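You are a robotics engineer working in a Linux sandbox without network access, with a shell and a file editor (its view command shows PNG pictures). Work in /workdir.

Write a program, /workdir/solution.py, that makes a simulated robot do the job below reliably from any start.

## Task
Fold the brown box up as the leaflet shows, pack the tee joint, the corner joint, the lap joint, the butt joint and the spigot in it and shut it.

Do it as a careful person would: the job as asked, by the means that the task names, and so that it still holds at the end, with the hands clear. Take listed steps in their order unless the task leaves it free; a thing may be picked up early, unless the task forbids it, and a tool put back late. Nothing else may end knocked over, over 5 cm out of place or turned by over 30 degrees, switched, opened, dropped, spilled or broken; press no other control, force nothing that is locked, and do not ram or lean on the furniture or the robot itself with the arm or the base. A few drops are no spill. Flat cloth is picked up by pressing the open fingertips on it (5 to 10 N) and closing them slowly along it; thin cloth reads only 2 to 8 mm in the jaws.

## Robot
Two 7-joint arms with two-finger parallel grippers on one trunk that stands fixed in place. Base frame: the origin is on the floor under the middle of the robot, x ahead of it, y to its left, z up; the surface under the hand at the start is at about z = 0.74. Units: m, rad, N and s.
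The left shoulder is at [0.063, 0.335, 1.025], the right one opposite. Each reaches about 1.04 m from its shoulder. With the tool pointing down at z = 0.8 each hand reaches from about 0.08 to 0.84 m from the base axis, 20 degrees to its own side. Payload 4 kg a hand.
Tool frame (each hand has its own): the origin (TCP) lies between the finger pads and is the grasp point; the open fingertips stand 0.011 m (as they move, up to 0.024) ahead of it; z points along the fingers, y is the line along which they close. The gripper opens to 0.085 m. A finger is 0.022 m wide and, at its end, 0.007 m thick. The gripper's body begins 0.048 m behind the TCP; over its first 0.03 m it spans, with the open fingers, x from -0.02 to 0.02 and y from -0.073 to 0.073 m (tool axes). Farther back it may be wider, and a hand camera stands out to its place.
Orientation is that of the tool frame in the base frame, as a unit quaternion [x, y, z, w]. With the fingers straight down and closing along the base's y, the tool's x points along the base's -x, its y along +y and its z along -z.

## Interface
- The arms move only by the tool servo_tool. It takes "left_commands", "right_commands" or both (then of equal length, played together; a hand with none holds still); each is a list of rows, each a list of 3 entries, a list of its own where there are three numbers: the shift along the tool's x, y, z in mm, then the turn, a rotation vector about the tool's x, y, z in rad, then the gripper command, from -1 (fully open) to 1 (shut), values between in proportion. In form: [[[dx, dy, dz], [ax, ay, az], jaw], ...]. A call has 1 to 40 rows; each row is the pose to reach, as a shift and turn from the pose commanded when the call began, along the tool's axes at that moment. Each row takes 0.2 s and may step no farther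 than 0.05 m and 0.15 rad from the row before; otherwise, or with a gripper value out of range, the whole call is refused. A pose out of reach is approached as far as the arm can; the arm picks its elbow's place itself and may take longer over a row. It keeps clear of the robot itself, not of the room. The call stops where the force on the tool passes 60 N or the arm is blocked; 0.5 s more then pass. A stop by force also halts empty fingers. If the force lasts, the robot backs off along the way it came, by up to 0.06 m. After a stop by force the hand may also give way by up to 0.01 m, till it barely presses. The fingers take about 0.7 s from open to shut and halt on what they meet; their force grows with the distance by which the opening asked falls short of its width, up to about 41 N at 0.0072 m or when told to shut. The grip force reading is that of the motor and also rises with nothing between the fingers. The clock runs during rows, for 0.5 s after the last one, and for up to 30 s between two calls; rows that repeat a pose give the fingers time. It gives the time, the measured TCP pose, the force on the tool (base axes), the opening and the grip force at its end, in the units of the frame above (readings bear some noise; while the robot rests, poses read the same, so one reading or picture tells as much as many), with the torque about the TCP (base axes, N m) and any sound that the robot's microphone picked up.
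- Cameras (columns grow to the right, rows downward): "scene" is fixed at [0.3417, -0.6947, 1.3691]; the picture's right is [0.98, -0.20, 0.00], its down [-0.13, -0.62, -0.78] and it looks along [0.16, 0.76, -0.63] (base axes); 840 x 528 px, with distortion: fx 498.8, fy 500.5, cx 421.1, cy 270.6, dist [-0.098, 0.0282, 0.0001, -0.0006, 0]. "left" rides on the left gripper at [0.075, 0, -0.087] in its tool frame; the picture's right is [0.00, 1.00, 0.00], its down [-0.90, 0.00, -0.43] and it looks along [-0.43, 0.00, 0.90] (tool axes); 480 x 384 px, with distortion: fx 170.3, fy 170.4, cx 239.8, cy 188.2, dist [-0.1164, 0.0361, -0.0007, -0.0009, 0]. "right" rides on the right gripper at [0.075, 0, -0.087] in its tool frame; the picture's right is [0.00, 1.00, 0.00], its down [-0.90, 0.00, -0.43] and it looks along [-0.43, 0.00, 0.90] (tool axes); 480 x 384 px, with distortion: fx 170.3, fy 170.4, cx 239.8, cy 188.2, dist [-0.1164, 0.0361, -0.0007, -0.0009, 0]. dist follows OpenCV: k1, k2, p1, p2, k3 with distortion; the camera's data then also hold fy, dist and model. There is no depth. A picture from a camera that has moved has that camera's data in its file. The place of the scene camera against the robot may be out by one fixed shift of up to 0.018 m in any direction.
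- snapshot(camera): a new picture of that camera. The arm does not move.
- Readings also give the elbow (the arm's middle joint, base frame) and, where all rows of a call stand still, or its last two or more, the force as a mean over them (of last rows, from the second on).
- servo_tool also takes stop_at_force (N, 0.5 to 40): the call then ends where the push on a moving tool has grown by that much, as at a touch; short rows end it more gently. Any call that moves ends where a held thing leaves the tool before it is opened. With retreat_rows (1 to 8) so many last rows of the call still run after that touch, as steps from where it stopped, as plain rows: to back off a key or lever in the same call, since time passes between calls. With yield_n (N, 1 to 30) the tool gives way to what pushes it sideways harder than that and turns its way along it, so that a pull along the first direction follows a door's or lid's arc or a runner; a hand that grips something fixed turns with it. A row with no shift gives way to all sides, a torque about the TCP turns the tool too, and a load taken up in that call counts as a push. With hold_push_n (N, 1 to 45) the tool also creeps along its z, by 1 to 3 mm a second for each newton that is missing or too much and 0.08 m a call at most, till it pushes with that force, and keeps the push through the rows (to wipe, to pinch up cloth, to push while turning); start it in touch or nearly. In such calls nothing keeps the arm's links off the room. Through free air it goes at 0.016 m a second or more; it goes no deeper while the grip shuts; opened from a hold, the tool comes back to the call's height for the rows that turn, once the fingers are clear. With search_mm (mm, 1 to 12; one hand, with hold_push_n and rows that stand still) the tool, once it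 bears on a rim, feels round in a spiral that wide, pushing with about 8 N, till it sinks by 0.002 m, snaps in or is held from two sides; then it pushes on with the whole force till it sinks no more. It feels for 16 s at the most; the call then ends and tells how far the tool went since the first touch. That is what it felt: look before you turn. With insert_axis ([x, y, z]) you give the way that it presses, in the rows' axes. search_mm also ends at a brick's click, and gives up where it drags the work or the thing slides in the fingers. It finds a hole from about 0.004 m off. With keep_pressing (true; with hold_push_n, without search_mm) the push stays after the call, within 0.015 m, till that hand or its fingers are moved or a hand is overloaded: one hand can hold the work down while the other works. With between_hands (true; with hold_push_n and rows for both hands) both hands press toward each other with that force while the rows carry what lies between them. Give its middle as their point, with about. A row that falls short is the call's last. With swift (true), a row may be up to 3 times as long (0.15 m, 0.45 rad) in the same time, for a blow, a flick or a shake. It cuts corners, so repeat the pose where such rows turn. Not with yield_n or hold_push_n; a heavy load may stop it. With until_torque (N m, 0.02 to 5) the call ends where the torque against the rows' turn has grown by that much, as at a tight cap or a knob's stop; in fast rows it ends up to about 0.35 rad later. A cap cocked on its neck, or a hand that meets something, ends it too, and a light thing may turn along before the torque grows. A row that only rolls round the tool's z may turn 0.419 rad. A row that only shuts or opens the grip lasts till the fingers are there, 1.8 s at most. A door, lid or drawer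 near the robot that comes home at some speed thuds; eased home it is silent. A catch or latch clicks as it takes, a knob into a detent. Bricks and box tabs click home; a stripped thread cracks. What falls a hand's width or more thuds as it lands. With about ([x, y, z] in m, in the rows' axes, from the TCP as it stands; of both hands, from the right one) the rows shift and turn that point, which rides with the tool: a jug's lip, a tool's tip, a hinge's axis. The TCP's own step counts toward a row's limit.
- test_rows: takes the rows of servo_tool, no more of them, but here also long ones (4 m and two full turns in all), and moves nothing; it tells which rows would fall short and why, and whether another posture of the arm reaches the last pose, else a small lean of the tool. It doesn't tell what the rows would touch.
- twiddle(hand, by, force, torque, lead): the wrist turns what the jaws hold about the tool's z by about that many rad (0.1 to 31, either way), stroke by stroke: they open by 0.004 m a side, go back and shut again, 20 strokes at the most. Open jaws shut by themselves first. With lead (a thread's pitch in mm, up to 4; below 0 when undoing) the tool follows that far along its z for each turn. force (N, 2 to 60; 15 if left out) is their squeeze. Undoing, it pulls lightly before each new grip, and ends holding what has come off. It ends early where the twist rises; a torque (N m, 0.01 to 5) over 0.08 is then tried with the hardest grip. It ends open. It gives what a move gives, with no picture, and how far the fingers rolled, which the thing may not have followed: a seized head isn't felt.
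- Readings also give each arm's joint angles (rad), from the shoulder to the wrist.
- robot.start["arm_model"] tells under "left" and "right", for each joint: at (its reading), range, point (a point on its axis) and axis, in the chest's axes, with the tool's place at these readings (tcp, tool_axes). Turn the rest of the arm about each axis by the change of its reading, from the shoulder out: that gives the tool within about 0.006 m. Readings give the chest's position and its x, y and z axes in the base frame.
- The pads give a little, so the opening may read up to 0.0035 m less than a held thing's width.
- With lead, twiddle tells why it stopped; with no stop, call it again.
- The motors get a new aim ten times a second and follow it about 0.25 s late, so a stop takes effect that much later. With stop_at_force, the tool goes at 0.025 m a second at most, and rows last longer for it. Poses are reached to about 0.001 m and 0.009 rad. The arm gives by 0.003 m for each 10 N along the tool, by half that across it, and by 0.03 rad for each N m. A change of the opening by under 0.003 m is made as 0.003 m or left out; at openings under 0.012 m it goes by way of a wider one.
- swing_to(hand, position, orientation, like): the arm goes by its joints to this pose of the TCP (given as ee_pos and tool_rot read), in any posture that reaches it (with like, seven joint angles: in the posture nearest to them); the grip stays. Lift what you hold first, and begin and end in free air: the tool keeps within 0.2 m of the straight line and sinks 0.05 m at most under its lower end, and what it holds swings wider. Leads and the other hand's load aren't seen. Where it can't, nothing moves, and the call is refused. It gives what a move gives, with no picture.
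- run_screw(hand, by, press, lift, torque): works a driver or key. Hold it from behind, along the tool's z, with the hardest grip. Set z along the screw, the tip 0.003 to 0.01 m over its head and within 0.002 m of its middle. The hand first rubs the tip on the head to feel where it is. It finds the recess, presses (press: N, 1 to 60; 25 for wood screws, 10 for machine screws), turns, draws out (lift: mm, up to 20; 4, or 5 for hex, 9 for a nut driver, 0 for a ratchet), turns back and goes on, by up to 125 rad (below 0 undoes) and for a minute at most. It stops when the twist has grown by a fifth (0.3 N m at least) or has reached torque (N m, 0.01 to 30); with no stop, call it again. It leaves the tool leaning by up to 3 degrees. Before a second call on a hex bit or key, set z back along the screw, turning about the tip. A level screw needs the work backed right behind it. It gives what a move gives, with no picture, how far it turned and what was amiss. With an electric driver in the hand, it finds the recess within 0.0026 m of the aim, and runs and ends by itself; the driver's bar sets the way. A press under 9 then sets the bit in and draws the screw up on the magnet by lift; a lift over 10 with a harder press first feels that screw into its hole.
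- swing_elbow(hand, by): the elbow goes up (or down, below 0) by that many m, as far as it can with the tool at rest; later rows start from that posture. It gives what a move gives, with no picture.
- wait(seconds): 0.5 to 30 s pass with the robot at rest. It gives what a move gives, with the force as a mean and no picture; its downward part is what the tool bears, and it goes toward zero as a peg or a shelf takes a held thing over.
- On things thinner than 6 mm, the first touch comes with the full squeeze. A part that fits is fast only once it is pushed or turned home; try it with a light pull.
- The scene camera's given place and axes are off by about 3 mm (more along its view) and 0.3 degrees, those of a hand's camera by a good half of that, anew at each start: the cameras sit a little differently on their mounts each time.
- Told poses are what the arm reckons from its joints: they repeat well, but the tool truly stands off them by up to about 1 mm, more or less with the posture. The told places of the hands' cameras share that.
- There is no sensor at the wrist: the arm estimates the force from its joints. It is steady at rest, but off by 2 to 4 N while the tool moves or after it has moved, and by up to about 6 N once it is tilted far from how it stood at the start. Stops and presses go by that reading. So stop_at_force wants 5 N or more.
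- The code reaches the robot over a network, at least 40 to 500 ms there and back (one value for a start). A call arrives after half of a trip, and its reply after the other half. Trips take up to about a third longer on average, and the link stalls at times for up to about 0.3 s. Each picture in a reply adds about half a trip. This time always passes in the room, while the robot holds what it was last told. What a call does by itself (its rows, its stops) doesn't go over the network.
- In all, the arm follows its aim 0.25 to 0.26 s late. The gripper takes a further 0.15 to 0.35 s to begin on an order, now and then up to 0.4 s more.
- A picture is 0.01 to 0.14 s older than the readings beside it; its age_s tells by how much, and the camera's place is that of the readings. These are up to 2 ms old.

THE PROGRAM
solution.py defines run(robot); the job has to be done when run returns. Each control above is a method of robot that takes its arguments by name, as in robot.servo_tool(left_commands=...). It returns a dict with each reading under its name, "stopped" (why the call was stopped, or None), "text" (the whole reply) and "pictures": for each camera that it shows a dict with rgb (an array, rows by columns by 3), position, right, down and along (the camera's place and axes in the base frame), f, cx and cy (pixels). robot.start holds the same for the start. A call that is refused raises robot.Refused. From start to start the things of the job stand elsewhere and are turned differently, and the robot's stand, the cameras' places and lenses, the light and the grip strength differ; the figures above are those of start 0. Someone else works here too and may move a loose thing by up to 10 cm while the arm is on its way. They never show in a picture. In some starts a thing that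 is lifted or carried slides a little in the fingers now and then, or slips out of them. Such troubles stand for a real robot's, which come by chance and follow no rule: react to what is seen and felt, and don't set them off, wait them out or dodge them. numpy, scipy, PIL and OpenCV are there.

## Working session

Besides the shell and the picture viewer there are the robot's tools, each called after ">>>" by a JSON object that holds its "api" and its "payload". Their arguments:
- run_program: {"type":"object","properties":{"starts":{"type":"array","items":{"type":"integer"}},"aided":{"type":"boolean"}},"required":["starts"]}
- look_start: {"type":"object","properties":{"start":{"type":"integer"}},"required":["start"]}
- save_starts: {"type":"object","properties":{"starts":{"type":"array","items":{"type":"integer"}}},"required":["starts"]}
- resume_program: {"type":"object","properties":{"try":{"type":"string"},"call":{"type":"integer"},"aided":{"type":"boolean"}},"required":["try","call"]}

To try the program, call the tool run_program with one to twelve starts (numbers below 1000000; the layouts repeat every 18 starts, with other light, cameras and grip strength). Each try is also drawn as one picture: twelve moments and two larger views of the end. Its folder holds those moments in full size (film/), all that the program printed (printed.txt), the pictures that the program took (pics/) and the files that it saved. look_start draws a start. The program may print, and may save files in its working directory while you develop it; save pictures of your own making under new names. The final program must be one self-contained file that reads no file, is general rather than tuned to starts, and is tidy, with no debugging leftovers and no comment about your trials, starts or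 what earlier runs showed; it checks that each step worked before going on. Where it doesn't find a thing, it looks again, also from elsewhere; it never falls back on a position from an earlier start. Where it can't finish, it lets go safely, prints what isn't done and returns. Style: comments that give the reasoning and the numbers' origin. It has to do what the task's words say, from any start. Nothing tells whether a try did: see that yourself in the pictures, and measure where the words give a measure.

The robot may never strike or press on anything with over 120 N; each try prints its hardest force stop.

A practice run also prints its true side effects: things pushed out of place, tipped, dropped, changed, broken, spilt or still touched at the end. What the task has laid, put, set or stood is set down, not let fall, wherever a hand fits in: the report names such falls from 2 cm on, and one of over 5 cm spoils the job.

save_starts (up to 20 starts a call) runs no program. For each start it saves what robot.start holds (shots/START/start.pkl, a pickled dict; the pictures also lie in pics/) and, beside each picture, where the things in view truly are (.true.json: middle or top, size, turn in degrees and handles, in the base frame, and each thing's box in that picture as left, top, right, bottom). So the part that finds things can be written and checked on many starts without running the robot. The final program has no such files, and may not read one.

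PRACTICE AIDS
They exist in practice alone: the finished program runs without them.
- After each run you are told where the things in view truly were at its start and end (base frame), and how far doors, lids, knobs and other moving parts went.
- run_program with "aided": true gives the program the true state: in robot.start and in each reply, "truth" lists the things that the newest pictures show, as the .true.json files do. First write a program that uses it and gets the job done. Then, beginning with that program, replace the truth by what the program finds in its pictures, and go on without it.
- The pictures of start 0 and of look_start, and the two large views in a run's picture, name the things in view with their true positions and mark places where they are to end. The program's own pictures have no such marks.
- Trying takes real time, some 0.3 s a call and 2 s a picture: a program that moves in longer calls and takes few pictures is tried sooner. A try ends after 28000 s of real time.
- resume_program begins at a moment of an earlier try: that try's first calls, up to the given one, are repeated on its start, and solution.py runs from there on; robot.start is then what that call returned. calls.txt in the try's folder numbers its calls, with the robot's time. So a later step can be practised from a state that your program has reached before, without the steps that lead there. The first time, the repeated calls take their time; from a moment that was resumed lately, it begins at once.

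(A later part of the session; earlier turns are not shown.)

```bash
cd /workdir; cat src/d_folding.py
```

```text
# --------------------------------------------------------------------------------------
# Turning and sliding the box
# --------------------------------------------------------------------------------------

def work_places(plan):
    """Where the box stands for folding the tray, for creasing the lid's flaps, and for the rest.

    The hands work best 450 mm from the robot, and at the lid they are nearer their limit, so
    the box then comes closer and toward the right arm. What a finger presses on must be over
    the table, and the lid's end (292 mm) and the finger behind it must clear the leaflet.
    """
    tray = min(max(450, plan.edge + 110), plan.leaflet - 305)
    flaps = min(max(390, plan.edge + 25), plan.leaflet - 335)
    rest = max(390, plan.edge + 50)
    return Frame(tray, 0, plan.z, 0), Frame(flaps, -60, plan.z, 0), Frame(rest, -60, plan.z, 0)


def between(start, end, stride):
    """Frames from start to end, `stride` mm or a quarter as many degrees apart."""
    shift, angle = end.origin - start.origin, end.heading - start.heading
    count = int(max(np.linalg.norm(shift), 4 * abs(angle)) / stride) + 1
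    return [Frame(*(start.origin + shift * k / count), start.heading + angle * k / count) for k in range(count + 1)]


def turning_plan(box, plan):
    """The moves that bring the flat blank to the tray's place.

    The blank is too flat to grip, so two shut hands clamp it by opposite edges, across or
    along it. Both lines pass through its middle, 60 mm up the box's y. The line between the
    hands can slant only so far before one runs out of reach, so a long turn takes up to
    three moves. A move is the line's angle to the box's x, half its length, and the middle's frames.
    """
    middle, moves = Frame(*box.world((0, 60, 0)), wrap(box.heading)), []
    while len(moves) < 4 and (middle.heading or not moves):
        options = []
        for angle, span, limit in ((0, HALF_X + WALL, 60), (90, HALF_Y + WALL + INNER + 60, 38)):
            slant = wrap(middle.heading - angle, 180)
            short, line = slant - middle.heading, Frame(*middle.origin, slant)
            awkward = sum(not in_reach(hand, line.world((s * (span + 20), 0, 0))) for hand, s in SIDE.items())
            heading = float(np.clip(short, -limit, limit)) - short
            options.append((abs(slant) > limit + 12, awkward, abs(heading), heading, -short, span))
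        *_, heading, angle, span = min(options)
        x = min(max(450, plan.edge + 180), plan.leaflet - 270)      # the blank sweeps 245 mm round
        end = Frame(x, 0, plan.z, heading) if heading else work_places(plan)[0].shifted(0, 60)
        moves.append((angle, span, between(middle, end, 12)))
        middle = end
    return moves


def clamp_and_turn(bench):
    arms = bench.arms
    angle, span, frames = turning_plan(bench.box, bench.plan)[0]
    lines = [frame.shifted(0, 0, -angle) for frame in frames]

    def at(line, hand, out, z=0.3):
        return line.pose(hand, (SIDE[hand] * (span + out), 0, z), -90, touch=(-SIDE[hand] * 11, 0))

    arms.travel({hand: at(lines[0], hand, 9, 30) for hand in SIDE})
    # 4 mm too far make 6 N: enough to drag the blank, too little to buckle it.
    arms.go({hand: [at(lines[0], hand, 9), at(lines[0], hand, -4)] for hand in SIDE}, step=6)
    arms.go({hand: [at(line, hand, -4) for line in lines] for hand in SIDE})
    arms.go({hand: [at(lines[-1], hand, 0), at(lines[-1], hand, 7, 2)] for hand in SIDE})


def stands_at(box, place, within=10):
    return np.linalg.norm(box.origin - place.origin) < within and abs(wrap(box.heading - place.heading)) < 3


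def slide(bench, place):
    """Pinch the locked front wall and slide the box by it."""
    def pinch(box, z, gap):
        return with_gap(box.pose('left', (0, -68.4, z), gap=10), gap)

    arms, box = bench.arms, bench.box
    arms.travel({'left': pinch(box, 80, 30), 'right': place.pose('right', (200, 0, 190), gap=85)}, 200)
    arms.go({'left': [pinch(box, 20, 30)]}, step=20)
    arms.go({'left': [pinch(box, 20, 0)] * 5})
    check_pinch(arms, 'left', 6, 14)
    arms.go({'left': [pinch(frame, 20, 0) for frame in between(box, place, 10)]})
    bench.box = place
    arms.go({'left': [pinch(place, 20, 30)] * 5})


def check_pinch(arms, hand, least, most):
    if not least < arms.width(hand) < most:
        raise Hitch(f'the {hand} hand reads {arms.width(hand):.0f} mm, not {least} to {most}')


# --------------------------------------------------------------------------------------
# Folding
# --------------------------------------------------------------------------------------

def holding(box, hand, at, lean=18):
    """A shut hand that touches the flat card at `at`, leaning out of the other's way."""
    return box.pose(hand, (*at, CARD), 90, (SIDE[hand] * lean, 0), 0, (SIDE[hand] * 11, 0))


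def hold_down(bench, hand, at, depth):
    arms, pose = bench.arms, holding(bench.box, hand, at)
    arms.travel({hand: moved(pose, z=8)}, 80)
    arms.go({hand: [pose, arms.pressing(hand, pose, depth)]}, step=6)


class Crease:
    """Folds a flat panel over its hinge with the back of one finger of a half-open hand."""

    GAP = 40

    def __init__(self, bench, hand, name, hinge, depth):
        self.bench, self.arms, self.hand, self.name = bench, bench.arms, hand, name
        self.hinge, self.across, self.depth = np.array(hinge), np.array(PANELS[name][2]), depth
        self.radius = depth - 8.5       # where the fingertip bears on the panel

    def at(self, x, z):
        """The fingertip x from the hinge and z over the table, leaning a little outward."""
        return self.bench.box.pose(self.hand, (*(self.hinge + self.across * x), z), 0 if self.across[0] else 90,
                                   self.across * 8, self.GAP, self.across * self.GAP / 2)

    def arc(self, angle, extra=0):
        r, half = self.radius + extra, CARD / 2
        return self.at(r * cosd(angle) + half * sind(angle), half + r * sind(angle) - half * cosd(angle))

    def lift(self, hold, lean=18, squeeze=15, press=18):
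        """Get the fingertip under the panel's edge while the other hand holds the card down.

        No finger fits under flat card. But pressed against the edge (`squeeze` mm give
        about 20 N), the pad takes it up by friction; the edge then stays up by a finger's thickness.
        """
        arms, hand, other, depth = self.arms, self.hand, OTHER[self.hand], self.depth
        held, rise = holding(self.bench.box, other, hold, lean), 0.56 * depth
        brace = self.bench.box.axes[:2, :2] @ self.across * 4       # against the squeeze
        flat = self.bench.folds.get(self.name, 0) < 25
        arms.travel({other: moved(held, z=8), hand: self.at(depth + 8, 8)})
        edge = [self.at(depth + 7, 3), self.at(depth + 6, -1.5), self.at(depth - squeeze, -1.5)]
        arms.go({other: [held, moved(arms.pressing(other, held, press), *brace)], hand: edge if flat else edge[:1]}, step=6)
        if flat:
            arms.go({hand: [self.at(math.sqrt(depth ** 2 - z ** 2) - squeeze, z) for z in np.arange(0.5, rise + 1, 2.4)]})
            if np.linalg.norm(arms.miss(hand)[:2]) < 4:
                raise Hitch(f'the finger has slipped off the {self.name}')
            arms.go({hand: [self.at(depth - 8, rise - 4), self.at(depth + 2, rise - 8), self.at(depth + 3, 1.5)]})

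    def bend(self, top):
        under = [self.at(self.depth - 4, 1.5), self.at(self.radius, 1.5)]
        self.arms.go({self.hand: under + [self.arc(a) for a in (*range(7, 50, 7), *range(60, top, 13), top)]})

    def release(self, top, dwell):
        """Let the crease set, then follow the panel back so that it does not snap."""
        self.arms.wait(dwell)
        clear = 0.4 * top
        self.arms.go({self.hand: [self.arc(a, 1) for a in np.arange(top - 20, clear + 10, -20)]
                      + [self.arc(clear, 3), self.arc(clear, 32)]})


def fold_side(bench, hand):
    s = SIDE[hand]
    crease = Crease(bench, hand, hand + ' side', (s * HALF_X, 0), WALL)
    crease.lift((-s * 50, 0))
    crease.bend(162)
    crease.release(162, 12)


def fold_ears(bench, hand):
    """Sweep each ear of a standing side round to the inside, nearly flat against the side."""
    arms, box, s = bench.arms, bench.box, SIDE[hand]
    hold_down(bench, OTHER[hand], (-s * 40, 0), 13)
    for end in (-1, 1):
        def at(x, y, z=9):
            return box.pose(hand, (s * x, end * y, z))

        arms.travel({hand: at(148, 110)}, 80)
        arms.go({hand: [at(*point) for point in ((120, 111), (100, 112), (82, 111), (68, 104), (57, 90), (52, 72),
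                                                 (54, 54), (62, 40), (73, 32), (84, 29), (84, 29))]}, step=20)
        arms.go({hand: [at(70, 32), at(55, 38, 30), at(50, 40, 70)]})


def square_sides(bench):
    """Bending the ears has pushed the sides out a little: push them back just past upright."""
    def at(hand, x):
        return bench.box.pose(hand, (SIDE[hand] * x, 0, 25), touch=(-SIDE[hand] * 11, 0))

    bench.arms.travel({hand: at(hand, 125) for hand in SIDE}, 80)
    bench.arms.go({hand: [at(hand, x) for x in (110, 101, 101, 112)] for hand in SIDE}, step=8)


def start_front(bench):
    """Crease the inner wall, pinch it, and raise the front wall by it, so that both stay half up."""
    arms, box, top = bench.arms, bench.box, HALF_Y + WALL

    def closing(z, gap):        # the outer finger stays on the upright inner wall
        return box.pose('right', (22, -top - CARD / 2, z), gap=gap, touch=(0, -gap / 2))

    def pinch(front, slope, gap=0, out=28):
        at = (22, -HALF_Y - WALL * cosd(front) - out * cosd(slope), CARD / 2 + WALL * sind(front) + out * sind(slope))
        return with_gap(box.pose('right', at, 90, (0, slope - 90), gap or CARD), gap)

    crease = Crease(bench, 'right', 'inner', (22, -top), INNER - 0.6)
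    crease.lift((-15, -top - 1), lean=28, squeeze=14, press=19)
    hold_down(bench, 'left', (-40, 8), 17)
    crease.bend(125)
    arms.go({'right': [crease.arc(90)]})
    arms.go({'right': [closing(38, 34), closing(34, 26), closing(32, 18), closing(30, 10), closing(30, 6)]
             + [pinch(0, 90)] * 3})
    check_pinch(arms, 'right', 1.5, 8)
    arms.go({'right': [pinch(85 * k / 14, 90 + 2 * k) for k in range(1, 15)]})
    arms.go({'right': [pinch(60, 118), pinch(42, 115)] + [pinch(42, 115, 40)] * 3 + [pinch(42, 115, 40, 70)]})


def lock_front(bench):
    """Stand the front wall up, roll the inner wall over the ears, and click its tabs into the base."""
    arms, box = bench.arms, bench.box

    def finger(y, z):
        return box.pose('right', (52, y, z), 90, (6, 0))

    def astride(gap, y=-73.5, z=20):        # y is that of the outer finger's pad
        return box.pose('left', (-56, y, z), gap=gap, touch=(0, -gap / 2))

    hold_down(bench, 'left', (-40, 8), 17)
    arms.travel({'right': finger(-135, 25)}, 130)
    arms.go({'right': [finger(*point) for point in ((-112, 26), (-95, 36), (-80, 40), (-77, 52), (-66, 58),
                                                    (-50, 55), (-38, 50), (-34, 46))]}, step=10)
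    if arms.miss('right')[2] > 10:
        raise Hitch('the inner wall has not rolled over')
    # The inner wall now lies level. The left hand opens wide enough to go over both walls.
    arms.go({'left': [arms.above(holding(box, 'left', (-40, 8)), 95), astride(85, -96, 72), astride(85, -96),
                      astride(85, -80), astride(85)]}, step=25)
    arms.go({'right': [finger(-35, 40), finger(-37, 35), finger(-40, 29), finger(-42, 25)]}, step=6)
    arms.go({'left': [astride(gap) for gap in (70, 55, 44, 36, 36)]}, step=8)
    # The narrow rim between the walls is the stiffest fold: it takes about 46 N from above.
    arms.go({'right': [finger(-33, 30), finger(-33, 66), finger(-71, 66), finger(-71, 58), finger(-71, 42)]}, step=10)
    arms.go({'left': [astride(gap) for gap in (30, 24, 18, 14, 14)]}, step=8)
    squeezed = box.pose('left', (-56, -68.4, 20), gap=10)
    for attempt in range(6):
        arms.go({'left': [with_gap(squeezed, 0)] * 5})
        for _ in range(2):
            more = np.clip((52 - arms.force('right')[2]) / arms.STIFFNESS, -2, 12)
            arms.go({'right': [moved(arms.aim['right'], z=-more)] * 2}, step=3)
        # The squeeze has brought the tabs over their slots, but its friction holds them up.
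        arms.go({'left': [with_gap(squeezed, 6)] * 7 + [with_gap(squeezed, 15)] * 5})
        if arms.clicks >= 2:
            break
    arms.go({'right': [arms.pose('right'), moved(arms.pose('right'), z=50)]}, step=15)
    arms.go({'left': [with_gap(squeezed, 30)] * 4})


def crease_flap(bench):
    """The tuck flap gets only half its fold now: a hand has to bear on it to shut the lid."""
    crease = Crease(bench, 'right', 'flap', (25, HALF_Y + WALL + LID), FLAP)
    crease.lift((-30, 195), lean=22, squeeze=16, press=20)
    crease.bend(115)
    crease.release(115, 0)


def crease_wing(bench, hand):
    """The wings must stand a few degrees past upright to go down inside the sides."""
    s = SIDE[hand]
    crease = Crease(bench, hand, hand + ' wing', (s * LID_X, 200), WING + 0.5)
    crease.lift((-s * 45, 200), squeeze=14)
    crease.bend(158)
    bench.arms.go({hand: [moved(crease.arc(158), z=-3)]})
    crease.release(158, 8)


def steadying(box, back, gap):
    """The left hand on the front wall, `back` from its grip, leaning far out of the lid's way."""
    at = (-66 - back * sind(42), -68.4, 36 + back * cosd(42))
    return with_gap(box.pose('left', at, 90, (-42, 0), gap or 10), gap)


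def steady_box(bench):
    arms, box = bench.arms, bench.box
    arms.travel({'left': steadying(box, 70, 26)}, 200)
    arms.go({'left': [steadying(box, 0, 26)]}, step=25)
    arms.go({'left': [steadying(box, 0, 0)] * 5 + [moved(steadying(box, 0, 0), z=-3)]})
    check_pinch(arms, 'left', 6, 14)


def raise_back(bench):
    """Swing the lid up by its right wing. The back wall rises with it, and then rests half up."""
    arms, box = bench.arms, bench.box

    def on_wing(angle, trail, gap, depth=-17):
        """The hand stays in the wing's plane. It trails the lid's swing, turning in its light pinch."""
        wing = turn(x=angle) @ turn(y=-5)
        up = wing @ [0, sind(trail), cosd(trail)]
        at = np.array([LID_X, *lid_point(angle, 0, 63)]) + wing @ [0, 0, 25] + depth * up
        lean = up[:2] * math.degrees(math.acos(up[2])) / math.hypot(*up[:2])
        x, y, _ = turn(-lean[1], lean[0]).T @ wing[:, 0]
        return with_gap(box.pose('right', at, -180 - math.degrees(math.atan2(y, x)), lean, max(gap, CARD)), gap)

    start = max(bench.folds.get('back', 0), 0)
    steady_box(bench)
    arms.travel({'right': on_wing(start, 20 + start / 3, 30, 35)}, 130)
    arms.go({'right': [on_wing(start, 20 + start / 3, gap) for gap in (30, 8, 8, 8, 1.5, 1.5, 1.5)]}, step=25)
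    check_pinch(arms, 'right', 1.8, 8)
    arms.go({'right': [on_wing(a, 20 + a / 3, 1.5) for a in np.arange(93, start, -3)[::-1]]})
    arms.wait(10)
    arms.go({'right': [on_wing(a, 50, 1.5) for a in range(87, 50, -4)] + [on_wing(51, 50, 30)] * 3
             + [on_wing(51, 50, 30, 35)]}, step=25)
    arms.go({'left': [steadying(box, 0, 20)] * 4 + [steadying(box, 70, 20)]}, step=25)


def shut_lid(bench):
    """The right hand pushes the lid up and over; the left tucks the flap in and presses the lid home."""
    arms, box, rest = bench.arms, bench.box, bench.folds['flap']

    def behind_lid(back, lean, overlap=30, off=0):      # the finger's side bears on the lid's far edge
        y, z = lid_point(back, 0, LID + 1.5, 1.5) - overlap * np.array([sind(lean), cosd(lean)])
        return box.pose('right', (30, y + off, z), 0, (0, lean), touch=(0, -11))

    def on_lid(back, lid, along, lean):
        return box.pose('right', (30, *lid_point(back, lid, along, 1.5)), 0, lean, touch=(0, -11))

    def behind_box(y, z=42):
        return box.pose('right', (-15, y, z), 0, (5, 25), touch=(0, -11))

    def on_flap(lid, flap, push=0, sink=0, clear=0, gap=62):
        """The near fingertip is on the flap, 23 mm from its hinge, the far one `clear` of the lid."""
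        slope = 90 + lid + flap
        y, z = lid_point(90, lid, LID) + turn(z=slope)[:2, :2] @ [23, -CARD / 2]
        tilt = math.degrees(math.asin((23 * sind(flap) + CARD / 2 * (1 - cosd(flap)) + clear) / gap)) - (90 - lid)
        return box.pose('left', (-20, y + push, z - sink), 90, (-8, -tilt), gap, (0, -gap / 2))

    def pressing_lid(lid, y, z=55, sink=3, gap=62):
        """The near fingertip slides out over the front wall as the far one bears on the lid."""
        far = TOP + (HALF_Y - y - gap) * math.tan(math.radians(90 - lid)) - sink
        return box.pose('left', (-20, y, z), 90, (-8, -math.degrees(math.asin((far - z) / gap))), gap, (0, -gap / 2))

    steady_box(bench)
    start = bench.folds['back'] - 4
    arms.travel({'right': behind_lid(start, 4, 25, 14)}, 240)
    arms.go({'right': [behind_lid(a, np.clip(a - 40, 4, 25)) for a in np.arange(start, 66, 4)]
             + [on_lid(a, 0, 104, (0, 25)) for a in range(70, 91, 5)]
             + [on_lid(91, a, 104 + a / 8, (0.45 * a, 25 - a / 2.5)) for a in range(4, 49, 4)]})
    arms.go({'left': [steadying(box, 0, 16)] * 3 + [steadying(box, 70, 16), box.pose('left', (-150, -50, 160), 90, (-20, -8), 62),
                                                    on_flap(48, rest, 0, -14, 12)]}, step=30)
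    arms.go({'left': [on_flap(48 + 4 * k, rest + (62 - rest) * k / 4, 0, min(k, 1), 12 - 2.75 * k) for k in range(5)]}, step=8)
    # Bending the flap pushes the box away, so the right hand now backs it.
    arms.go({'right': [moved(on_lid(91, 48, 80, (20, 20)), z=15), behind_box(95, 100), behind_box(90), behind_box(73)]}, step=25)
    arms.go({'left': [on_flap(64 + k, 62 + 8 * k, 1.2 * k, 2) for k in range(1, 6) for _ in range(2)],
             'right': [behind_box(73 - 1.2 * k) for k in range(1, 6) for _ in range(2)]})
    arms.go({'left': [on_flap(a, 103, 6, 2) for a in range(70, 79)]})
    arms.go({'left': [pressing_lid(81, -57, 54), pressing_lid(83, -61), pressing_lid(85, -66), pressing_lid(86, -71),
                      pressing_lid(87, -77), pressing_lid(88, -85), pressing_lid(89, -95, sink=5),
                      pressing_lid(90, -100, sink=8)]}, step=5)
    arms.wait(10)       # the hinge of the lid has to set
    arms.go({'right': [behind_box(85), behind_box(100, 200)]}, step=10)
    arms.go({'left': [pressing_lid(90, -100, 65, -10), pressing_lid(90, -100, 150, -95)]}, step=10)
```

```bash
cd /workdir; cat src/e_job.py; cat dev/build.py dev/tail.py
```

```text
# --------------------------------------------------------------------------------------
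# Handling the samples
# --------------------------------------------------------------------------------------

# In the task's order: the length of the seam, the size across it, and the place in the box.
# The places leave room for the fingers, and for the wings and the flap that come down inside.
SAMPLES = {
    'tee joint': (40, 40, (-46, -25)),
    'corner joint': (40, 32, (46, -27)),
    'lap joint': (40, 48, (-46, 30)),
    'butt joint': (32, 50, (46, 29)),
    'spigot': (38, 38, (0, 4)),
}
LOW = 32        # carrying height over the table: the samples are up to 20 mm high


def approach(bench, hand, pose):
    """Bring one hand to a pose, over the open lid, with the other out of the way."""
    other = OTHER[hand]
    aside = Frame(450, -SIDE[other] * 300, bench.arms.table, 0).pose(other, (0, 0, 240), gap=85)
    bench.arms.travel({hand: pose, other: aside}, 210 if bench.folds else 110)


def inspect(bench, spot):
    """Measure the sample at a spot with the camera right above it, 75 mm beside the TCP."""
    hand = hand_for(spot)
    frame = Frame(*spot[:2], bench.arms.table, bearing(hand, spot) + SIDE[hand] * 90)
    approach(bench, hand, frame.pose(hand, (0, -75, 60), 0, gap=85))
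    bench.arms.wait(0.5)
    return next(iter(Patch(bench.picture(hand), frame, 60).samples()), None)


class Grip:
    """A sample in one hand. The fingers close along its seam, on two flat sawn faces."""

    def __init__(self, bench, sample):
        self.bench, self.arms, self.hand = bench, bench.arms, hand_for(sample.frame.origin)
        # The spigot's plate is thin, so it is taken by its tube. Outlines come out 2 mm too large.
        self.width, self.height = (20, 7) if sample.tube else (sample.width - 2, 2)
        easy = bearing(self.hand, sample.frame.origin) + SIDE[self.hand] * 60       # mid-range for the wrist
        self.frame = Frame(*sample.frame.origin, easy + wrap(sample.frame.heading - easy, 90 if sample.tube else 180))

    def pose(self, frame, z, gap=0):
        """The hand's pose with the sample's underside z over `frame`."""
        return with_gap(frame.pose(self.hand, (0, 0, z + self.height), 0, gap=self.width), gap)

    def take(self):
        arms, hand, frame, wide = self.arms, self.hand, self.frame, self.width + 20
        approach(self.bench, hand, self.pose(frame, 55, 85))
        seen = Patch(self.bench.picture(hand), frame, 45).samples()
        if not seen or np.linalg.norm(seen[0].frame.origin - frame.origin) > 8:
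            raise Hitch('the sample is no longer where it was')
        arms.go({hand: [self.pose(frame, 40, wide)] * 3 + [self.pose(frame, 24, wide)]})
        if arms.go({hand: [self.pose(frame, 2, wide)]}, touch=12):
            raise Hitch('a finger has come down on something')
        arms.go({hand: [self.pose(frame, 0, wide), self.pose(frame, 0)]})
        check_pinch(arms, hand, round(self.width - 7), round(self.width + 7))

    def carry(self, *poses, step=45):
        self.arms.go({self.hand: list(poses)}, step, carrying=self.hand)

    def set_down(self, frame, floor):
        """Lower by feel, since the sample may have slid down in the fingers."""
        arms, hand = self.arms, self.hand
        self.carry(self.pose(frame, floor + 24), step=25)
        arms.go({hand: [self.pose(frame, floor - 1)]}, touch=8, carrying=hand)
        if arms.pose(hand)[2] - self.pose(frame, floor)[2] > 11:
            self.carry(self.pose(frame, floor + 24))
            raise Hitch('something is in the way of the sample')
        loose = with_gap(arms.aim[hand], arms.width(hand) + 8)
        arms.go({hand: [loose] * 4 + [moved(loose, z=25), moved(loose, z=70)]}, step=25)


def clear_room(bench):
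    """Move the samples that lie where the blank will sweep or the fingers will work."""
    plan = bench.plan
    frames = [middle.shifted(0, -60) for *_, middles in turning_plan(bench.box, plan) for middle in middles[::2]]
    room = plan.grown(sum(np.int32(plan.footprint(box, {})) for box in (*frames, *work_places(plan))), 50)
    x, y = plan.points[..., 0], plan.points[..., 1]
    for k, spot in enumerate(plan.spots):
        if not room[tuple(plan.cells(spot)[::-1])] and hand_for(spot) == own_hand(spot):
            continue
        sample = inspect(bench, spot)
        if sample is None:
            raise Hitch('a sample is no longer where it was')
        grip = Grip(bench, sample)
        reach = np.hypot(*from_shoulder(grip.hand, (0, 0))[:, None, None] + [x, y])
        good = ~plan.grown(room, 20) & ~plan.grown(~plan.free, 50) & (y * SIDE[grip.hand] < 0) & (abs(reach - 470) < 170)
        for other in plan.spots[:k] + plan.spots[k + 1:]:
            good &= np.hypot(x - other[0], y - other[1]) > 95
        if not good.any():
            raise Unfinished('there is no room to put a sample aside')
        way = np.where(good, np.hypot(x - spot[0], y - spot[1]), np.inf)
        place = Frame(*plan.points.reshape(-1, 3)[way.argmin(), :2], plan.z, grip.frame.heading)
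        grip.take()
        grip.carry(grip.pose(grip.frame, LOW), grip.pose(place, LOW))
        grip.set_down(place, 0)
        plan.spots[k] = place.origin[:2]


def pack_one(bench, name, sample):
    """Carry a sample low to the box's side, lift it just over the wall and set it in its place."""
    box, grip = bench.box, Grip(bench, sample)
    x, y = SAMPLES[name][2]
    start = box.local(grip.frame.origin)
    beside = math.copysign(165, start[0])
    # The camera rides toward the robot, clear of the lid; the spigot comes last, between the others.
    turned = SIDE[grip.hand] * (90 if sample.tube else 180)
    grip.take()
    way = [grip.pose(grip.frame, LOW)]
    if abs(start[0]) < 165:
        way.append(grip.pose(Frame(*box.shifted(beside, start[1]).origin, grip.frame.heading), LOW))
    gate, place = box.shifted(beside, min(y, 0), turned), box.shifted(x, y, turned)
    grip.carry(*way, grip.pose(gate, LOW), grip.pose(gate, TOP + 11), grip.pose(place, TOP + 11))
    grip.set_down(place, CARD)


def pack(bench, packed):
    """Tell the loose samples apart by their sizes, and pack them in the task's order."""
    names = [name for name in SAMPLES if name not in packed]
    spots = [spot for spot in bench.plan.spots if np.abs(bench.box.local((*spot, 0))[:2] / (HALF_X, HALF_Y)).max() > 1]
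    loose = [sample for sample in (inspect(bench, spot) for spot in spots) if sample]
    if not loose:
        raise Hitch('no loose sample is to be seen')
    unlike = [[abs(s.width - 2 - SAMPLES[name][0]) + abs(s.length - 1 - SAMPLES[name][1]) + 10 * (s.tube != (name == 'spigot'))
               for s in loose] for name in names]
    for row, column in zip(*linear_sum_assignment(unlike)):
        pack_one(bench, names[row], loose[column])
        packed.append(names[row])


# --------------------------------------------------------------------------------------
# The job
# --------------------------------------------------------------------------------------

def ensure(bench, what, act, done, hinges=(), y=40, tries=4):
    """Act and look until `done` holds. After a hitch the hands first let go."""
    for _ in range(tries):
        try:
            act()
        except Hitch as hitch:
            print(f'While {what}: {hitch}')
            bench.arms.let_go()
        bench.look(*hinges, y=y)
        if done():
            return
    raise Unfinished(f'{what} has not worked')


def make_room(bench):
    for _ in range(6):
        try:
            return clear_room(bench)
        except Hitch as hitch:
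            print(f'While making room: {hitch}')
            bench.arms.let_go()
            bench.survey()
    raise Unfinished('the samples could not be moved aside')


def place_blank(bench):
    bench.arms.go_home()
    bench.survey()
    make_room(bench)
    bench.look(y=60)

    def turn_once():
        clamp_and_turn(bench)
        bench.box = turning_plan(bench.box, bench.plan)[0][2][-1].shifted(0, -60)

    ensure(bench, 'turning the blank', turn_once, lambda: stands_at(bench.box, work_places(bench.plan)[0]), y=60, tries=7)


def fold_sides(bench):
    for hand in SIDE:
        side = hand + ' side'
        ensure(bench, f'folding the {side}', lambda: fold_side(bench, hand), lambda: bench.folds[side] > 80, [side])


def fold_all_ears(bench):
    for hand in ('left', 'right'):
        ears = [f'{hand} {end} ear' for end in ('front', 'back')]
        ensure(bench, f'folding the {hand} ears', lambda: fold_ears(bench, hand),
               lambda: min(bench.folds[ear] for ear in ears) > 50, ears, y=0)
        bench.folds.update(dict.fromkeys(ears, 90))
    square_sides(bench)
    bench.folds.update({hand + ' side': 92 for hand in SIDE})
    bench.look()


def fold_front(bench):
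    ensure(bench, 'raising the front wall', lambda: start_front(bench), lambda: bench.folds['front'] > 20,
           ['front', 'inner'], y=-60)


def latch(bench):
    def act():
        lock_front(bench)
        if bench.arms.clicks >= 2:
            bench.folds.update({'front': 90, 'rim': 92, 'inner': 88})

    ensure(bench, 'locking the front wall', act, lambda: bench.arms.clicks >= 2, y=0)


def move_box(bench, place):
    ensure(bench, 'sliding the box', lambda: slide(bench, place), lambda: stands_at(bench.box, place, 15), y=100)


def crease_lid(bench):
    move_box(bench, work_places(bench.plan)[1])
    ensure(bench, 'creasing the tuck flap', lambda: crease_flap(bench), lambda: bench.folds['flap'] > 35, ['flap'], y=170)
    for hand in SIDE:
        wing = hand + ' wing'
        ensure(bench, f'creasing the {wing}', lambda: crease_wing(bench, hand), lambda: bench.folds[wing] > 85, [wing], y=150)


def fold_back(bench):
    place = work_places(bench.plan)[2]
    if not stands_at(bench.box, place, 15):
        move_box(bench, place)
    ensure(bench, 'raising the back wall', lambda: raise_back(bench), lambda: bench.folds['back'] > 30, ['back'], y=60)


def pack_all(bench):
    packed = []
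    for _ in range(8):
        try:
            bench.survey()
            pack(bench, packed)
        except Hitch as hitch:
            print(f'While packing: {hitch}')
            bench.arms.let_go()
        if len(packed) == len(SAMPLES):
            return bench.look('back', y=60)
    raise Unfinished('not all samples are in the box')


def shut(bench):
    def act():
        shut_lid(bench)
        bench.folds.update({'back': 88, 'flap': 88})

    ensure(bench, 'shutting the lid', act, lambda: bench.folds['lid'] > 84, ['lid'], y=0, tries=1)


STEPS = (place_blank, fold_sides, fold_all_ears, fold_front, latch, crease_lid, fold_back, pack_all, shut)


def run(robot):
    bench = Bench(robot)
    try:
        for step in STEPS:
            step(bench)
    except (Unfinished, Hitch, robot.Refused) as trouble:
        print(f'Not done: {trouble}')
        bench.arms.let_go()
"""build.py [final] | [from=RUN:step] [last=step] [todo=a,b] [cheat=1] [extra=file]"""
import sys,glob,base64,pickle,zlib
o=dict(a.split('=',1) if '=' in a else (a,1) for a in sys.argv[1:])
s=''.join(open(f).read() for f in sorted(glob.glob('/workdir/src/*.py')))
if 'final' not in o:
    state=first=None
    if 'from' in o:
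        run,first=o['from'].split(':'); d=glob.glob('/workdir/runs/%s*'%run)[0]
        raw=open('%s/state_%s.z'%(d,first),'rb').read(); state=base64.b64encode(raw).decode()
        print('resume',d.split('/')[-1],'call',pickle.loads(zlib.decompress(raw))['n'])
    s+=open('/workdir/dev/tail.py').read()
    if 'extra' in o: s+=open('/workdir/dev/'+o['extra']).read()
    s+='\nSRC=%r\nTRACE=%r; CAMS=%r'%([l if 'def ' in l else '' for l in s.split('\n')],o['trace'].split(',') if 'trace' in o else None,o.get('cams','right').split(','))
    s+='\nCHEAT=%r; FIRST=%r; LAST=%r; TODO=%r\nSTATE=%r\n'%(bool(o.get('cheat')),o.get('first',first),o.get('last'),o['todo'].split(',') if 'todo' in o else None,state)
open('/workdir/solution.py','w').write(s); compile(s,'solution.py','exec')


# ------------------------------------------------------------------ development only
import pickle, zlib, base64, json, time, traceback
np.set_printoptions(suppress=True, precision=1, linewidth=200)
class Proxy:
    def __init__(s, robot, n=0): s.r, s.n, s.T, s.start, s.Refused, s.t = robot, n, {}, robot.start, robot.Refused, 0
    def __getattr__(s, name):
        def call(**kw):
            out = getattr(s.r, name)(**kw); s.n += 1; s.t = out.get('time_s', s.t)
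            if name == 'snapshot': s.T.update({t['name']: dict(t, n=s.n) for t in out.get('truth', [])})
            if out.get('stopped') and 'stop_at_force' not in kw: print('  STOP', s.n, out['stopped'][:150])
            if out.get('heard'): print('  HEARD', s.n, out['heard'])
            for k in out:
                if 'out of reach' in k: print('  REACH', s.n, k[:30], out[k])
            return out
        return call
NAMES = {'front': 'front wall', 'back': 'back wall', 'rim': 'wall top', 'inner': 'inner wall', 'flap': 'lid flap', 'left wing': 'left lid wing', 'right wing': 'right lid wing'}
LOG = []
def true_state(R, since):
    b = R.T.get('brown box')
    folds = {k: R.T['brown box ' + NAMES.get(k, k)]['now'] for k in PANELS if 'brown box ' + NAMES.get(k, k) in R.T}
    return b and b['n'] > since and [b['centre'][0] * 1000, b['centre'][1] * 1000, wrap(b['yaw'] + 90), b.get('tilt')], folds
def short(folds): return ' '.join('%s=%.0f' % (''.join(w[0] for w in k.split()) if ' ' in k else k, v) for k, v in folds.items() if abs(v) > 1.5)
_measure = Bench.measure
def measure(self, pictures, hinges):
    R = self.robot; t = time.process_time(); out = _measure(self, pictures, hinges); box, folds = out[:2]
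    tb, tf = true_state(R, R.n - 2)
    print('look %d t=%.0f' % (R.n, R.t), box.origin[:2], '%.1f' % box.heading, ' '.join('%s=%.0f' % (k, folds[k]) for k in hinges), 'n', *out[2:],
          *(('| err', box.origin[:2] - tb[:2], '%.1f' % wrap(box.heading - tb[2]), 'tilt' if tb[3] else '', short(tf)) if tb else ()))
    LOG.append(dict(n=R.n, box=[*self.box.origin, self.box.heading], folds=dict(self.folds), hinges=list(hinges), true_box=tb, true_folds=tf,
                    cams={h: [c.table, c.card, list(c.mount)] for h, c in self.cameras.items()}))
    json.dump(LOG, open('looks.json', 'w'), default=float)
    if CHEAT and tb:
        if np.linalg.norm(box.origin[:2] - tb[:2]) > 3 or abs(wrap(box.heading - tb[2])) > 1.3: box = Frame(tb[0], tb[1], box.origin[2], tb[2]); print('  CHEAT')
        return (box, {**folds, **{k: tf[k] for k in hinges if k in tf}}, 999, *[0] * len(out[3:]))
    return out
Bench.measure = measure
_correct = Arms.correct_aims
def correct(self):
    for h in SIDE:
        d = self.pose(h) - self.aim[h]
        if np.abs(d).max() > 1.5: print('  aim off', h, d)
    _correct(self)
Arms.correct_aims = correct
_survey = Bench.survey
def survey(self):
    _survey(self); print('survey %d' % self.robot.n, self.box.origin, '%.1f' % self.box.heading, 'edge', self.plan.edge, 'leaflet', self.plan.leaflet, *[np.round(s) for s in self.plan.spots])
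Bench.survey = survey
def tell(bench, h, tag='', cam=None):
    a = bench.arms; A = bench.box.axes; R = bench.robot
    if cam: n = R.n; R.snapshot(camera=cam); tb, tf = true_state(R, n)
    print('  ', R.n, tag, h[0], 'miss', a.miss(h) @ A, 'F', a.force(h) @ A, 'w %.1f' % a.width(h), *((tb, short(tf)) if cam else ()))
_go = Arms.go
BENCH = []
def go(self, ways, *a, **k):
    try: return _go(self, ways, *a, **k)
    finally:
        st = traceback.extract_stack(); f = st[-2]
        if TRACE and f.name in TRACE:
            R = self.robot; n = R.n; A = BENCH[0].box.axes
            for c in CAMS: R.snapshot(camera=c)
            tb, tf = true_state(R, n); tf = {k: v for k, v in tf.items() if R.T['brown box ' + NAMES.get(k, k)]['n'] > n and not (' ' in k and 'wing' not in k and 86 < v < 94)}
            print(' %d %s:%d' % (n, f.name, f.lineno - [x for x in range(f.lineno, 0, -1) if ('def ' + f.name + '(') in SRC[x - 1]][0]),
                  *['%s m%s F%s w%.1f' % (h[0], np.round(self.miss(h) @ A).astype(int), np.round(self.force(h) @ A).astype(int), self.width(h)) for h in SIDE], tb and np.round(tb[:3]).astype(int), 'tilt' if tb and tb[3] else '', short(tf))
Arms.go = go
def save(bench, name):
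    p = bench.plan; a = bench.arms
    state = dict(n=bench.robot.n, aim=a.aim, table=a.table, clicks=a.clicks, box=[*bench.box.origin, bench.box.heading], folds=bench.folds,
                 cams={h: c.__dict__ for h, c in bench.cameras.items()}, plan={k: v for k, v in p.__dict__.items() if k != 'points'})
    open('state_%s.z' % name, 'wb').write(zlib.compress(pickle.dumps(state)))
def restore(bench, s):
    a = bench.arms; a.aim, a.table, a.clicks = s['aim'], s['table'], s['clicks']; bench.box, bench.folds = Frame(*s['box']), s['folds']
    for h, c in s['cams'].items(): bench.cameras[h].__dict__.update(c)
    p = bench.plan = Plan.__new__(Plan); p.__dict__.update(s['plan'])
    p.points = np.stack([*np.meshgrid(p.XS, p.YS, indexing='ij'), np.full((len(p.XS), len(p.YS)), p.z + 6)], -1)
    bench.robot.n = s['n']
    if 'left_ee_pos' not in a.reply: a.wait(0.5)
def run(robot):
    t0 = time.time(); bench = Bench(Proxy(robot)); names = [s.__name__ for s in STEPS]; BENCH.append(bench)
    if STATE: restore(bench, pickle.loads(zlib.decompress(base64.b64decode(STATE))))
    try:
        for name in (TODO or names[names.index(FIRST) if FIRST else 0:names.index(LAST) + 1 if LAST else None]):
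            if bench.box: save(bench, name)
            print('==', name, bench.robot.n, 'real %.0f' % (time.time() - t0)); globals()[name](bench)
        save(bench, 'end')
    except (Unfinished, Hitch, robot.Refused) as trouble:
        print('Not done:', trouble, traceback.format_exc()[-600:] if isinstance(trouble, robot.Refused) else ''); bench.arms.let_go()
    print('real %.0f' % (time.time() - t0))
```

```bash
cd /workdir; ls runs/055_start18 runs/055_start18/film; head -c 9000 runs/055_start18/printed.txt
```

```text
runs/055_start18:
calls.txt
film
film.png
looks.json
pics
printed.txt
solution.py
state_crease_lid.z
state_end.z
state_fold_back.z
state_fold_front.z
state_latch.z
state_pack_all.z
state_shut.z

runs/055_start18/film:
00_0s.png
01_32s.png
02_77s.png
03_100s.png
04_134s.png
05_198s.png
06_246s.png
07_345s.png
08_436s.png
09_543s.png
10_746s.png
11_790s.png
== fold_front 93 real 0
look 108 t=246 [447.8  -0.3] 0.0 front=38 inner=57 n 377 0 | err [-0.2 -0.3] 0.0  front=35 inner=58 rs=92 rbe=89 rfe=89 ls=92 lbe=89 lfe=89
== latch 108 real 69
 112 lock_front:12 r m[0 0 1] F[-1 -3  0] w0.0 l m[ 4  5 16] F[ 1 -2 31] w0.0 [449   0   0]  front=90 rim=8 inner=101
 114 lock_front:17 r m[1 0 1] F[ 0 -2  0] w0.0 l m[ 1  0 -1] F[ 0 -1  2] w85.2 [449   0   0]  front=90 rim=8 inner=101
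 116 lock_front:19 r m[0 3 3] F[2 1 3] w0.0 l m[ 1 -1 -1] F[ 0 -1  2] w85.2 [449   0   0]  front=88 rim=9 inner=131
 118 lock_front:20 r m[0 2 1] F[3 1 3] w0.0 l m[0 0 0] F[0 1 0] w36.4 [450  -2  -2]  front=88 rim=8 inner=134
 120 lock_front:22 r m[ 0  3 14] F[ 5 -2 27] w0.0 l m[0 0 0] F[0 1 1] w36.8 [449  -2  -2]  front=89 rim=10 inner=132
 122 lock_front:23 r m[-1  5 11] F[ 3  1 23] w0.0 l m[ 1  0 -1] F[-1  3  0] w16.8 [446   0   0] tilt front=91 rim=32 inner=132
 124 lock_front:26 r m[-1  6 10] F[ 2  4 19] w0.0 l m[ 1 -1 -1] F[-1 -2  0] w11.2 [446   1   0] tilt front=91 rim=50 inner=125
 126 lock_front:29 r m[-1  9 19] F[ 6  4 36] w0.0 l m[ 0 -2 -1] F[-1 -4  0] w9.2 [446   0   0] tilt front=91 rim=58 inner=121
 128 lock_front:29 r m[-1 10 26] F[ 9  3 50] w0.0 l m[ 0 -2 -1] F[-1 -3  0] w9.2 [445   0  -1] tilt front=90 rim=60 inner=119
 130 lock_front:31 r m[-2  9 25] F[ 8  2 50] w0.0 l m[ 1 -1  0] F[ 0 -1  0] w14.8 [445   1  -1] tilt front=90 rim=73 inner=106
  HEARD 132 click, click
 132 lock_front:26 r m[-2 10 24] F[ 7  4 47] w0.0 l m[ 1 -2  0] F[ 0 -3  0] w9.6 [445   1  -1] tilt front=90 rim=83 inner=98
 134 lock_front:29 r m[-2 11 26] F[ 7  3 50] w0.0 l m[ 1 -2  0] F[ 0 -4  1] w9.6 [445   1  -1] tilt front=90 rim=88 inner=92
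 136 lock_front:29 r m[-2 11 26] F[ 7  3 51] w0.0 l m[ 1 -2  0] F[-1 -4  0] w9.6 [445   1  -1] tilt front=90 rim=90 inner=90
 138 lock_front:31 r m[-2  9 26] F[ 7  1 52] w0.0 l m[ 1 -1  0] F[ 0 -1  1] w15.2 [445   1  -1] tilt front=90 rim=95 inner=85
 140 lock_front:34 r m[0 0 0] F[ 2 -1  0] w0.0 l m[ 1  0 -1] F[ 0 -1  1] w15.2 [444   1  -1]  front=89 rim=93 inner=86
 142 lock_front:35 r m[0 0 0] F[ 2 -1  0] w0.0 l m[ 1  0 -1] F[ 0 -1  1] w30.0 [444   1  -1]  front=89 rim=93 inner=86
look 147 t=298 [444.4   0.9] -0.8  n 387 0 | err [ 0.4 -0.1] 0.2  front=89 rim=93 inner=86 rs=92 rbe=89 rfe=90 ls=92 lbe=89 lfe=90
== crease_lid 147 real 194
look 156 t=313 [389.8 -60.7] 0.0  n 294 0 | err [0.8 0.3] 0.0  front=89 rim=93 inner=86 rs=92 rbe=89 rfe=90 ls=92 lbe=89 lfe=90
look 166 t=334 [390.  -59.6] -0.4 flap=57 n 287 0 | err [1.  0.4] -0.4  front=89 rim=93 inner=86 flap=52 rs=92 rbe=89 rfe=90 ls=92 lbe=89 lfe=90
look 178 t=366 [389.2 -59.8] -0.4 right wing=95 n 314 0 | err [0.2 0.2] -0.4  front=89 rim=93 inner=86 flap=52 rs=92 rbe=89 rfe=90 rw=92 ls=92 lbe=89 lfe=90
look 190 t=398 [388.8 -59.6] -0.4 left wing=96 n 354 0 | err [-0.2  0.4] -0.4  front=89 rim=93 inner=86 flap=52 rs=92 rbe=89 rfe=90 rw=92 ls=92 lbe=89 lfe=90 lw=94
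== fold_back 190 real 406
 195 raise_back:16 r m[0 1 0] F[ 1  2 -1] w2.8 l m[1 0 2] F[ 0  0 10] w9.6 [389 -60   0]  front=90 rim=90 inner=90 flap=52 rw=95
 197 raise_back:18 r m[3 2 5] F[1 2 9] w2.8 l m[ 1 -1  2] F[-2 -1 10] w9.6 [386 -61  -2]  front=90 rim=90 inner=91 rw=94
 200 raise_back:20 r m[ 0  0 -1] F[1 0 0] w30.0 l m[ 1 -1  2] F[-1 -2 10] w9.6 [387 -61  -1]  front=90 rim=90 inner=91 flap=52 rw=92
 202 raise_back:22 r m[ 0  0 -1] F[2 1 0] w30.0 l m[0 0 0] F[3 0 1] w19.6 [387 -61  -1]  front=89 rim=88 inner=91 flap=52 rw=92
look 207 t=453 [387.  -60.3] -1.0 back=44 n 362 0 | err [-0.   0.7] -0.0  front=89 rim=88 inner=91 back=44 flap=52 rs=91 rbe=89 rfe=90 rw=92 ls=92 lbe=89 lfe=90 lw=94
== pack_all 207 real 527
survey 219 [387.4 -60.3 739.9] -1.0 edge 285.0 leaflet 600.0 [300. -83.] [301. -35.] [ 447. -354.] [468. 426.] [475. 329.] [ 505. -272.] [559. 218.]
  STOP 246 stopped in row 15 (left hand): the held thing left the tool; the commanded pose is now the measured one
While packing: the sample has slipped out
survey 260 [387.4 -60.2 739.9] -1.0 edge 285.0 leaflet 600.0 [300. -78.] [301. -37.] [393. 194.] [ 446. -354.] [474. 329.] [ 505. -272.] [559. 218.]
look 330 t=730 [387.  -60.6] -1.0 back=44 n 370 0 | err [0.  0.4] -0.0  front=89 rim=88 inner=91 back=44 flap=52 rs=91 rbe=89 rfe=90 rw=92 ls=91 lbe=89 lfe=90 lw=94
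== shut 330 real 879
 335 shut_lid:29 r m[0 0 0] F[-1  0  0] w0.0 l m[ 0 -1  3] F[0 0 9] w9.6 [387 -60  -1]  front=90 rim=88 inner=93 lid=49 flap=52 rw=92 lw=98
 337 shut_lid:32 r m[ 0  0 -1] F[-2 -3  0] w0.0 l m[ 0  0 -1] F[-1 -1  2] w62.4 [387 -60  -1]  rim=86 inner=93 back=90 lid=49 flap=52 rw=92 lw=94
 339 shut_lid:34 r m[  1 -11 -12] F[  1 -15 -24] w0.0 l m[ 3 11 17] F[-1 12 26] w62.4 [387 -61  -1]  front=89 rim=86 inner=93 lid=60 flap=64 rw=92 lw=94
 341 shut_lid:36 r m[0 0 0] F[ 1  0 -1] w0.0 l m[0 0 0] F[ 0 -1  2] w62.4 [387 -61  -1]  front=89 rim=86 inner=93 back=89 lid=66 flap=58 lw=94
 343 shut_lid:37 r m[0 5 0] F[-1  6  1] w0.0 l m[ 0 -4  0] F[ 0 -7  4] w63.6 [387 -61  -1]  front=89 rim=86 inner=93 back=90 lid=70 flap=107 lw=94
 345 shut_lid:39 r m[0 5 0] F[-1  6  1] w0.0 l m[ 0 -3 -1] F[ 0 -8  3] w63.6 [387 -61  -1]  front=89 rim=86 inner=93 back=90 lid=79 flap=111 lw=94
 347 shut_lid:40 r m[0 2 0] F[1 2 1] w0.0 l m[0 3 4] F[-1  3  9] w63.2 [383 -61  -1]  front=89 rim=85 inner=94 back=90 lid=92 flap=88
 350 shut_lid:44 r m[-1 -1  0] F[ 1 -2  0] w0.0 l m[0 3 4] F[0 2 9] w62.8 [383 -61  -1]  front=89 rim=85 inner=94 lid=92 flap=88 lw=94
 352 shut_lid:45 r m[ 0 -1 -1] F[ 2 -1 -2] w0.0 l m[0 0 0] F[ 0 -1  0] w62.0 [383 -61  -1]  front=89 rim=85 inner=94 lid=95 flap=85 lw=94
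  aim off right [-0.1  0.6 -1.5 -0.1 -0.3  0.1  0. ]
look 357 t=790 [382.9 -60.5] -0.7 lid=93 n 389 0 | err [-0.1  0.5] 0.3  front=89 rim=85 inner=94 back=90 lid=95 flap=85 rs=91 rbe=90 rfe=90 rw=92 ls=91 lbe=90 lfe=90 lw=94
real 1019
```

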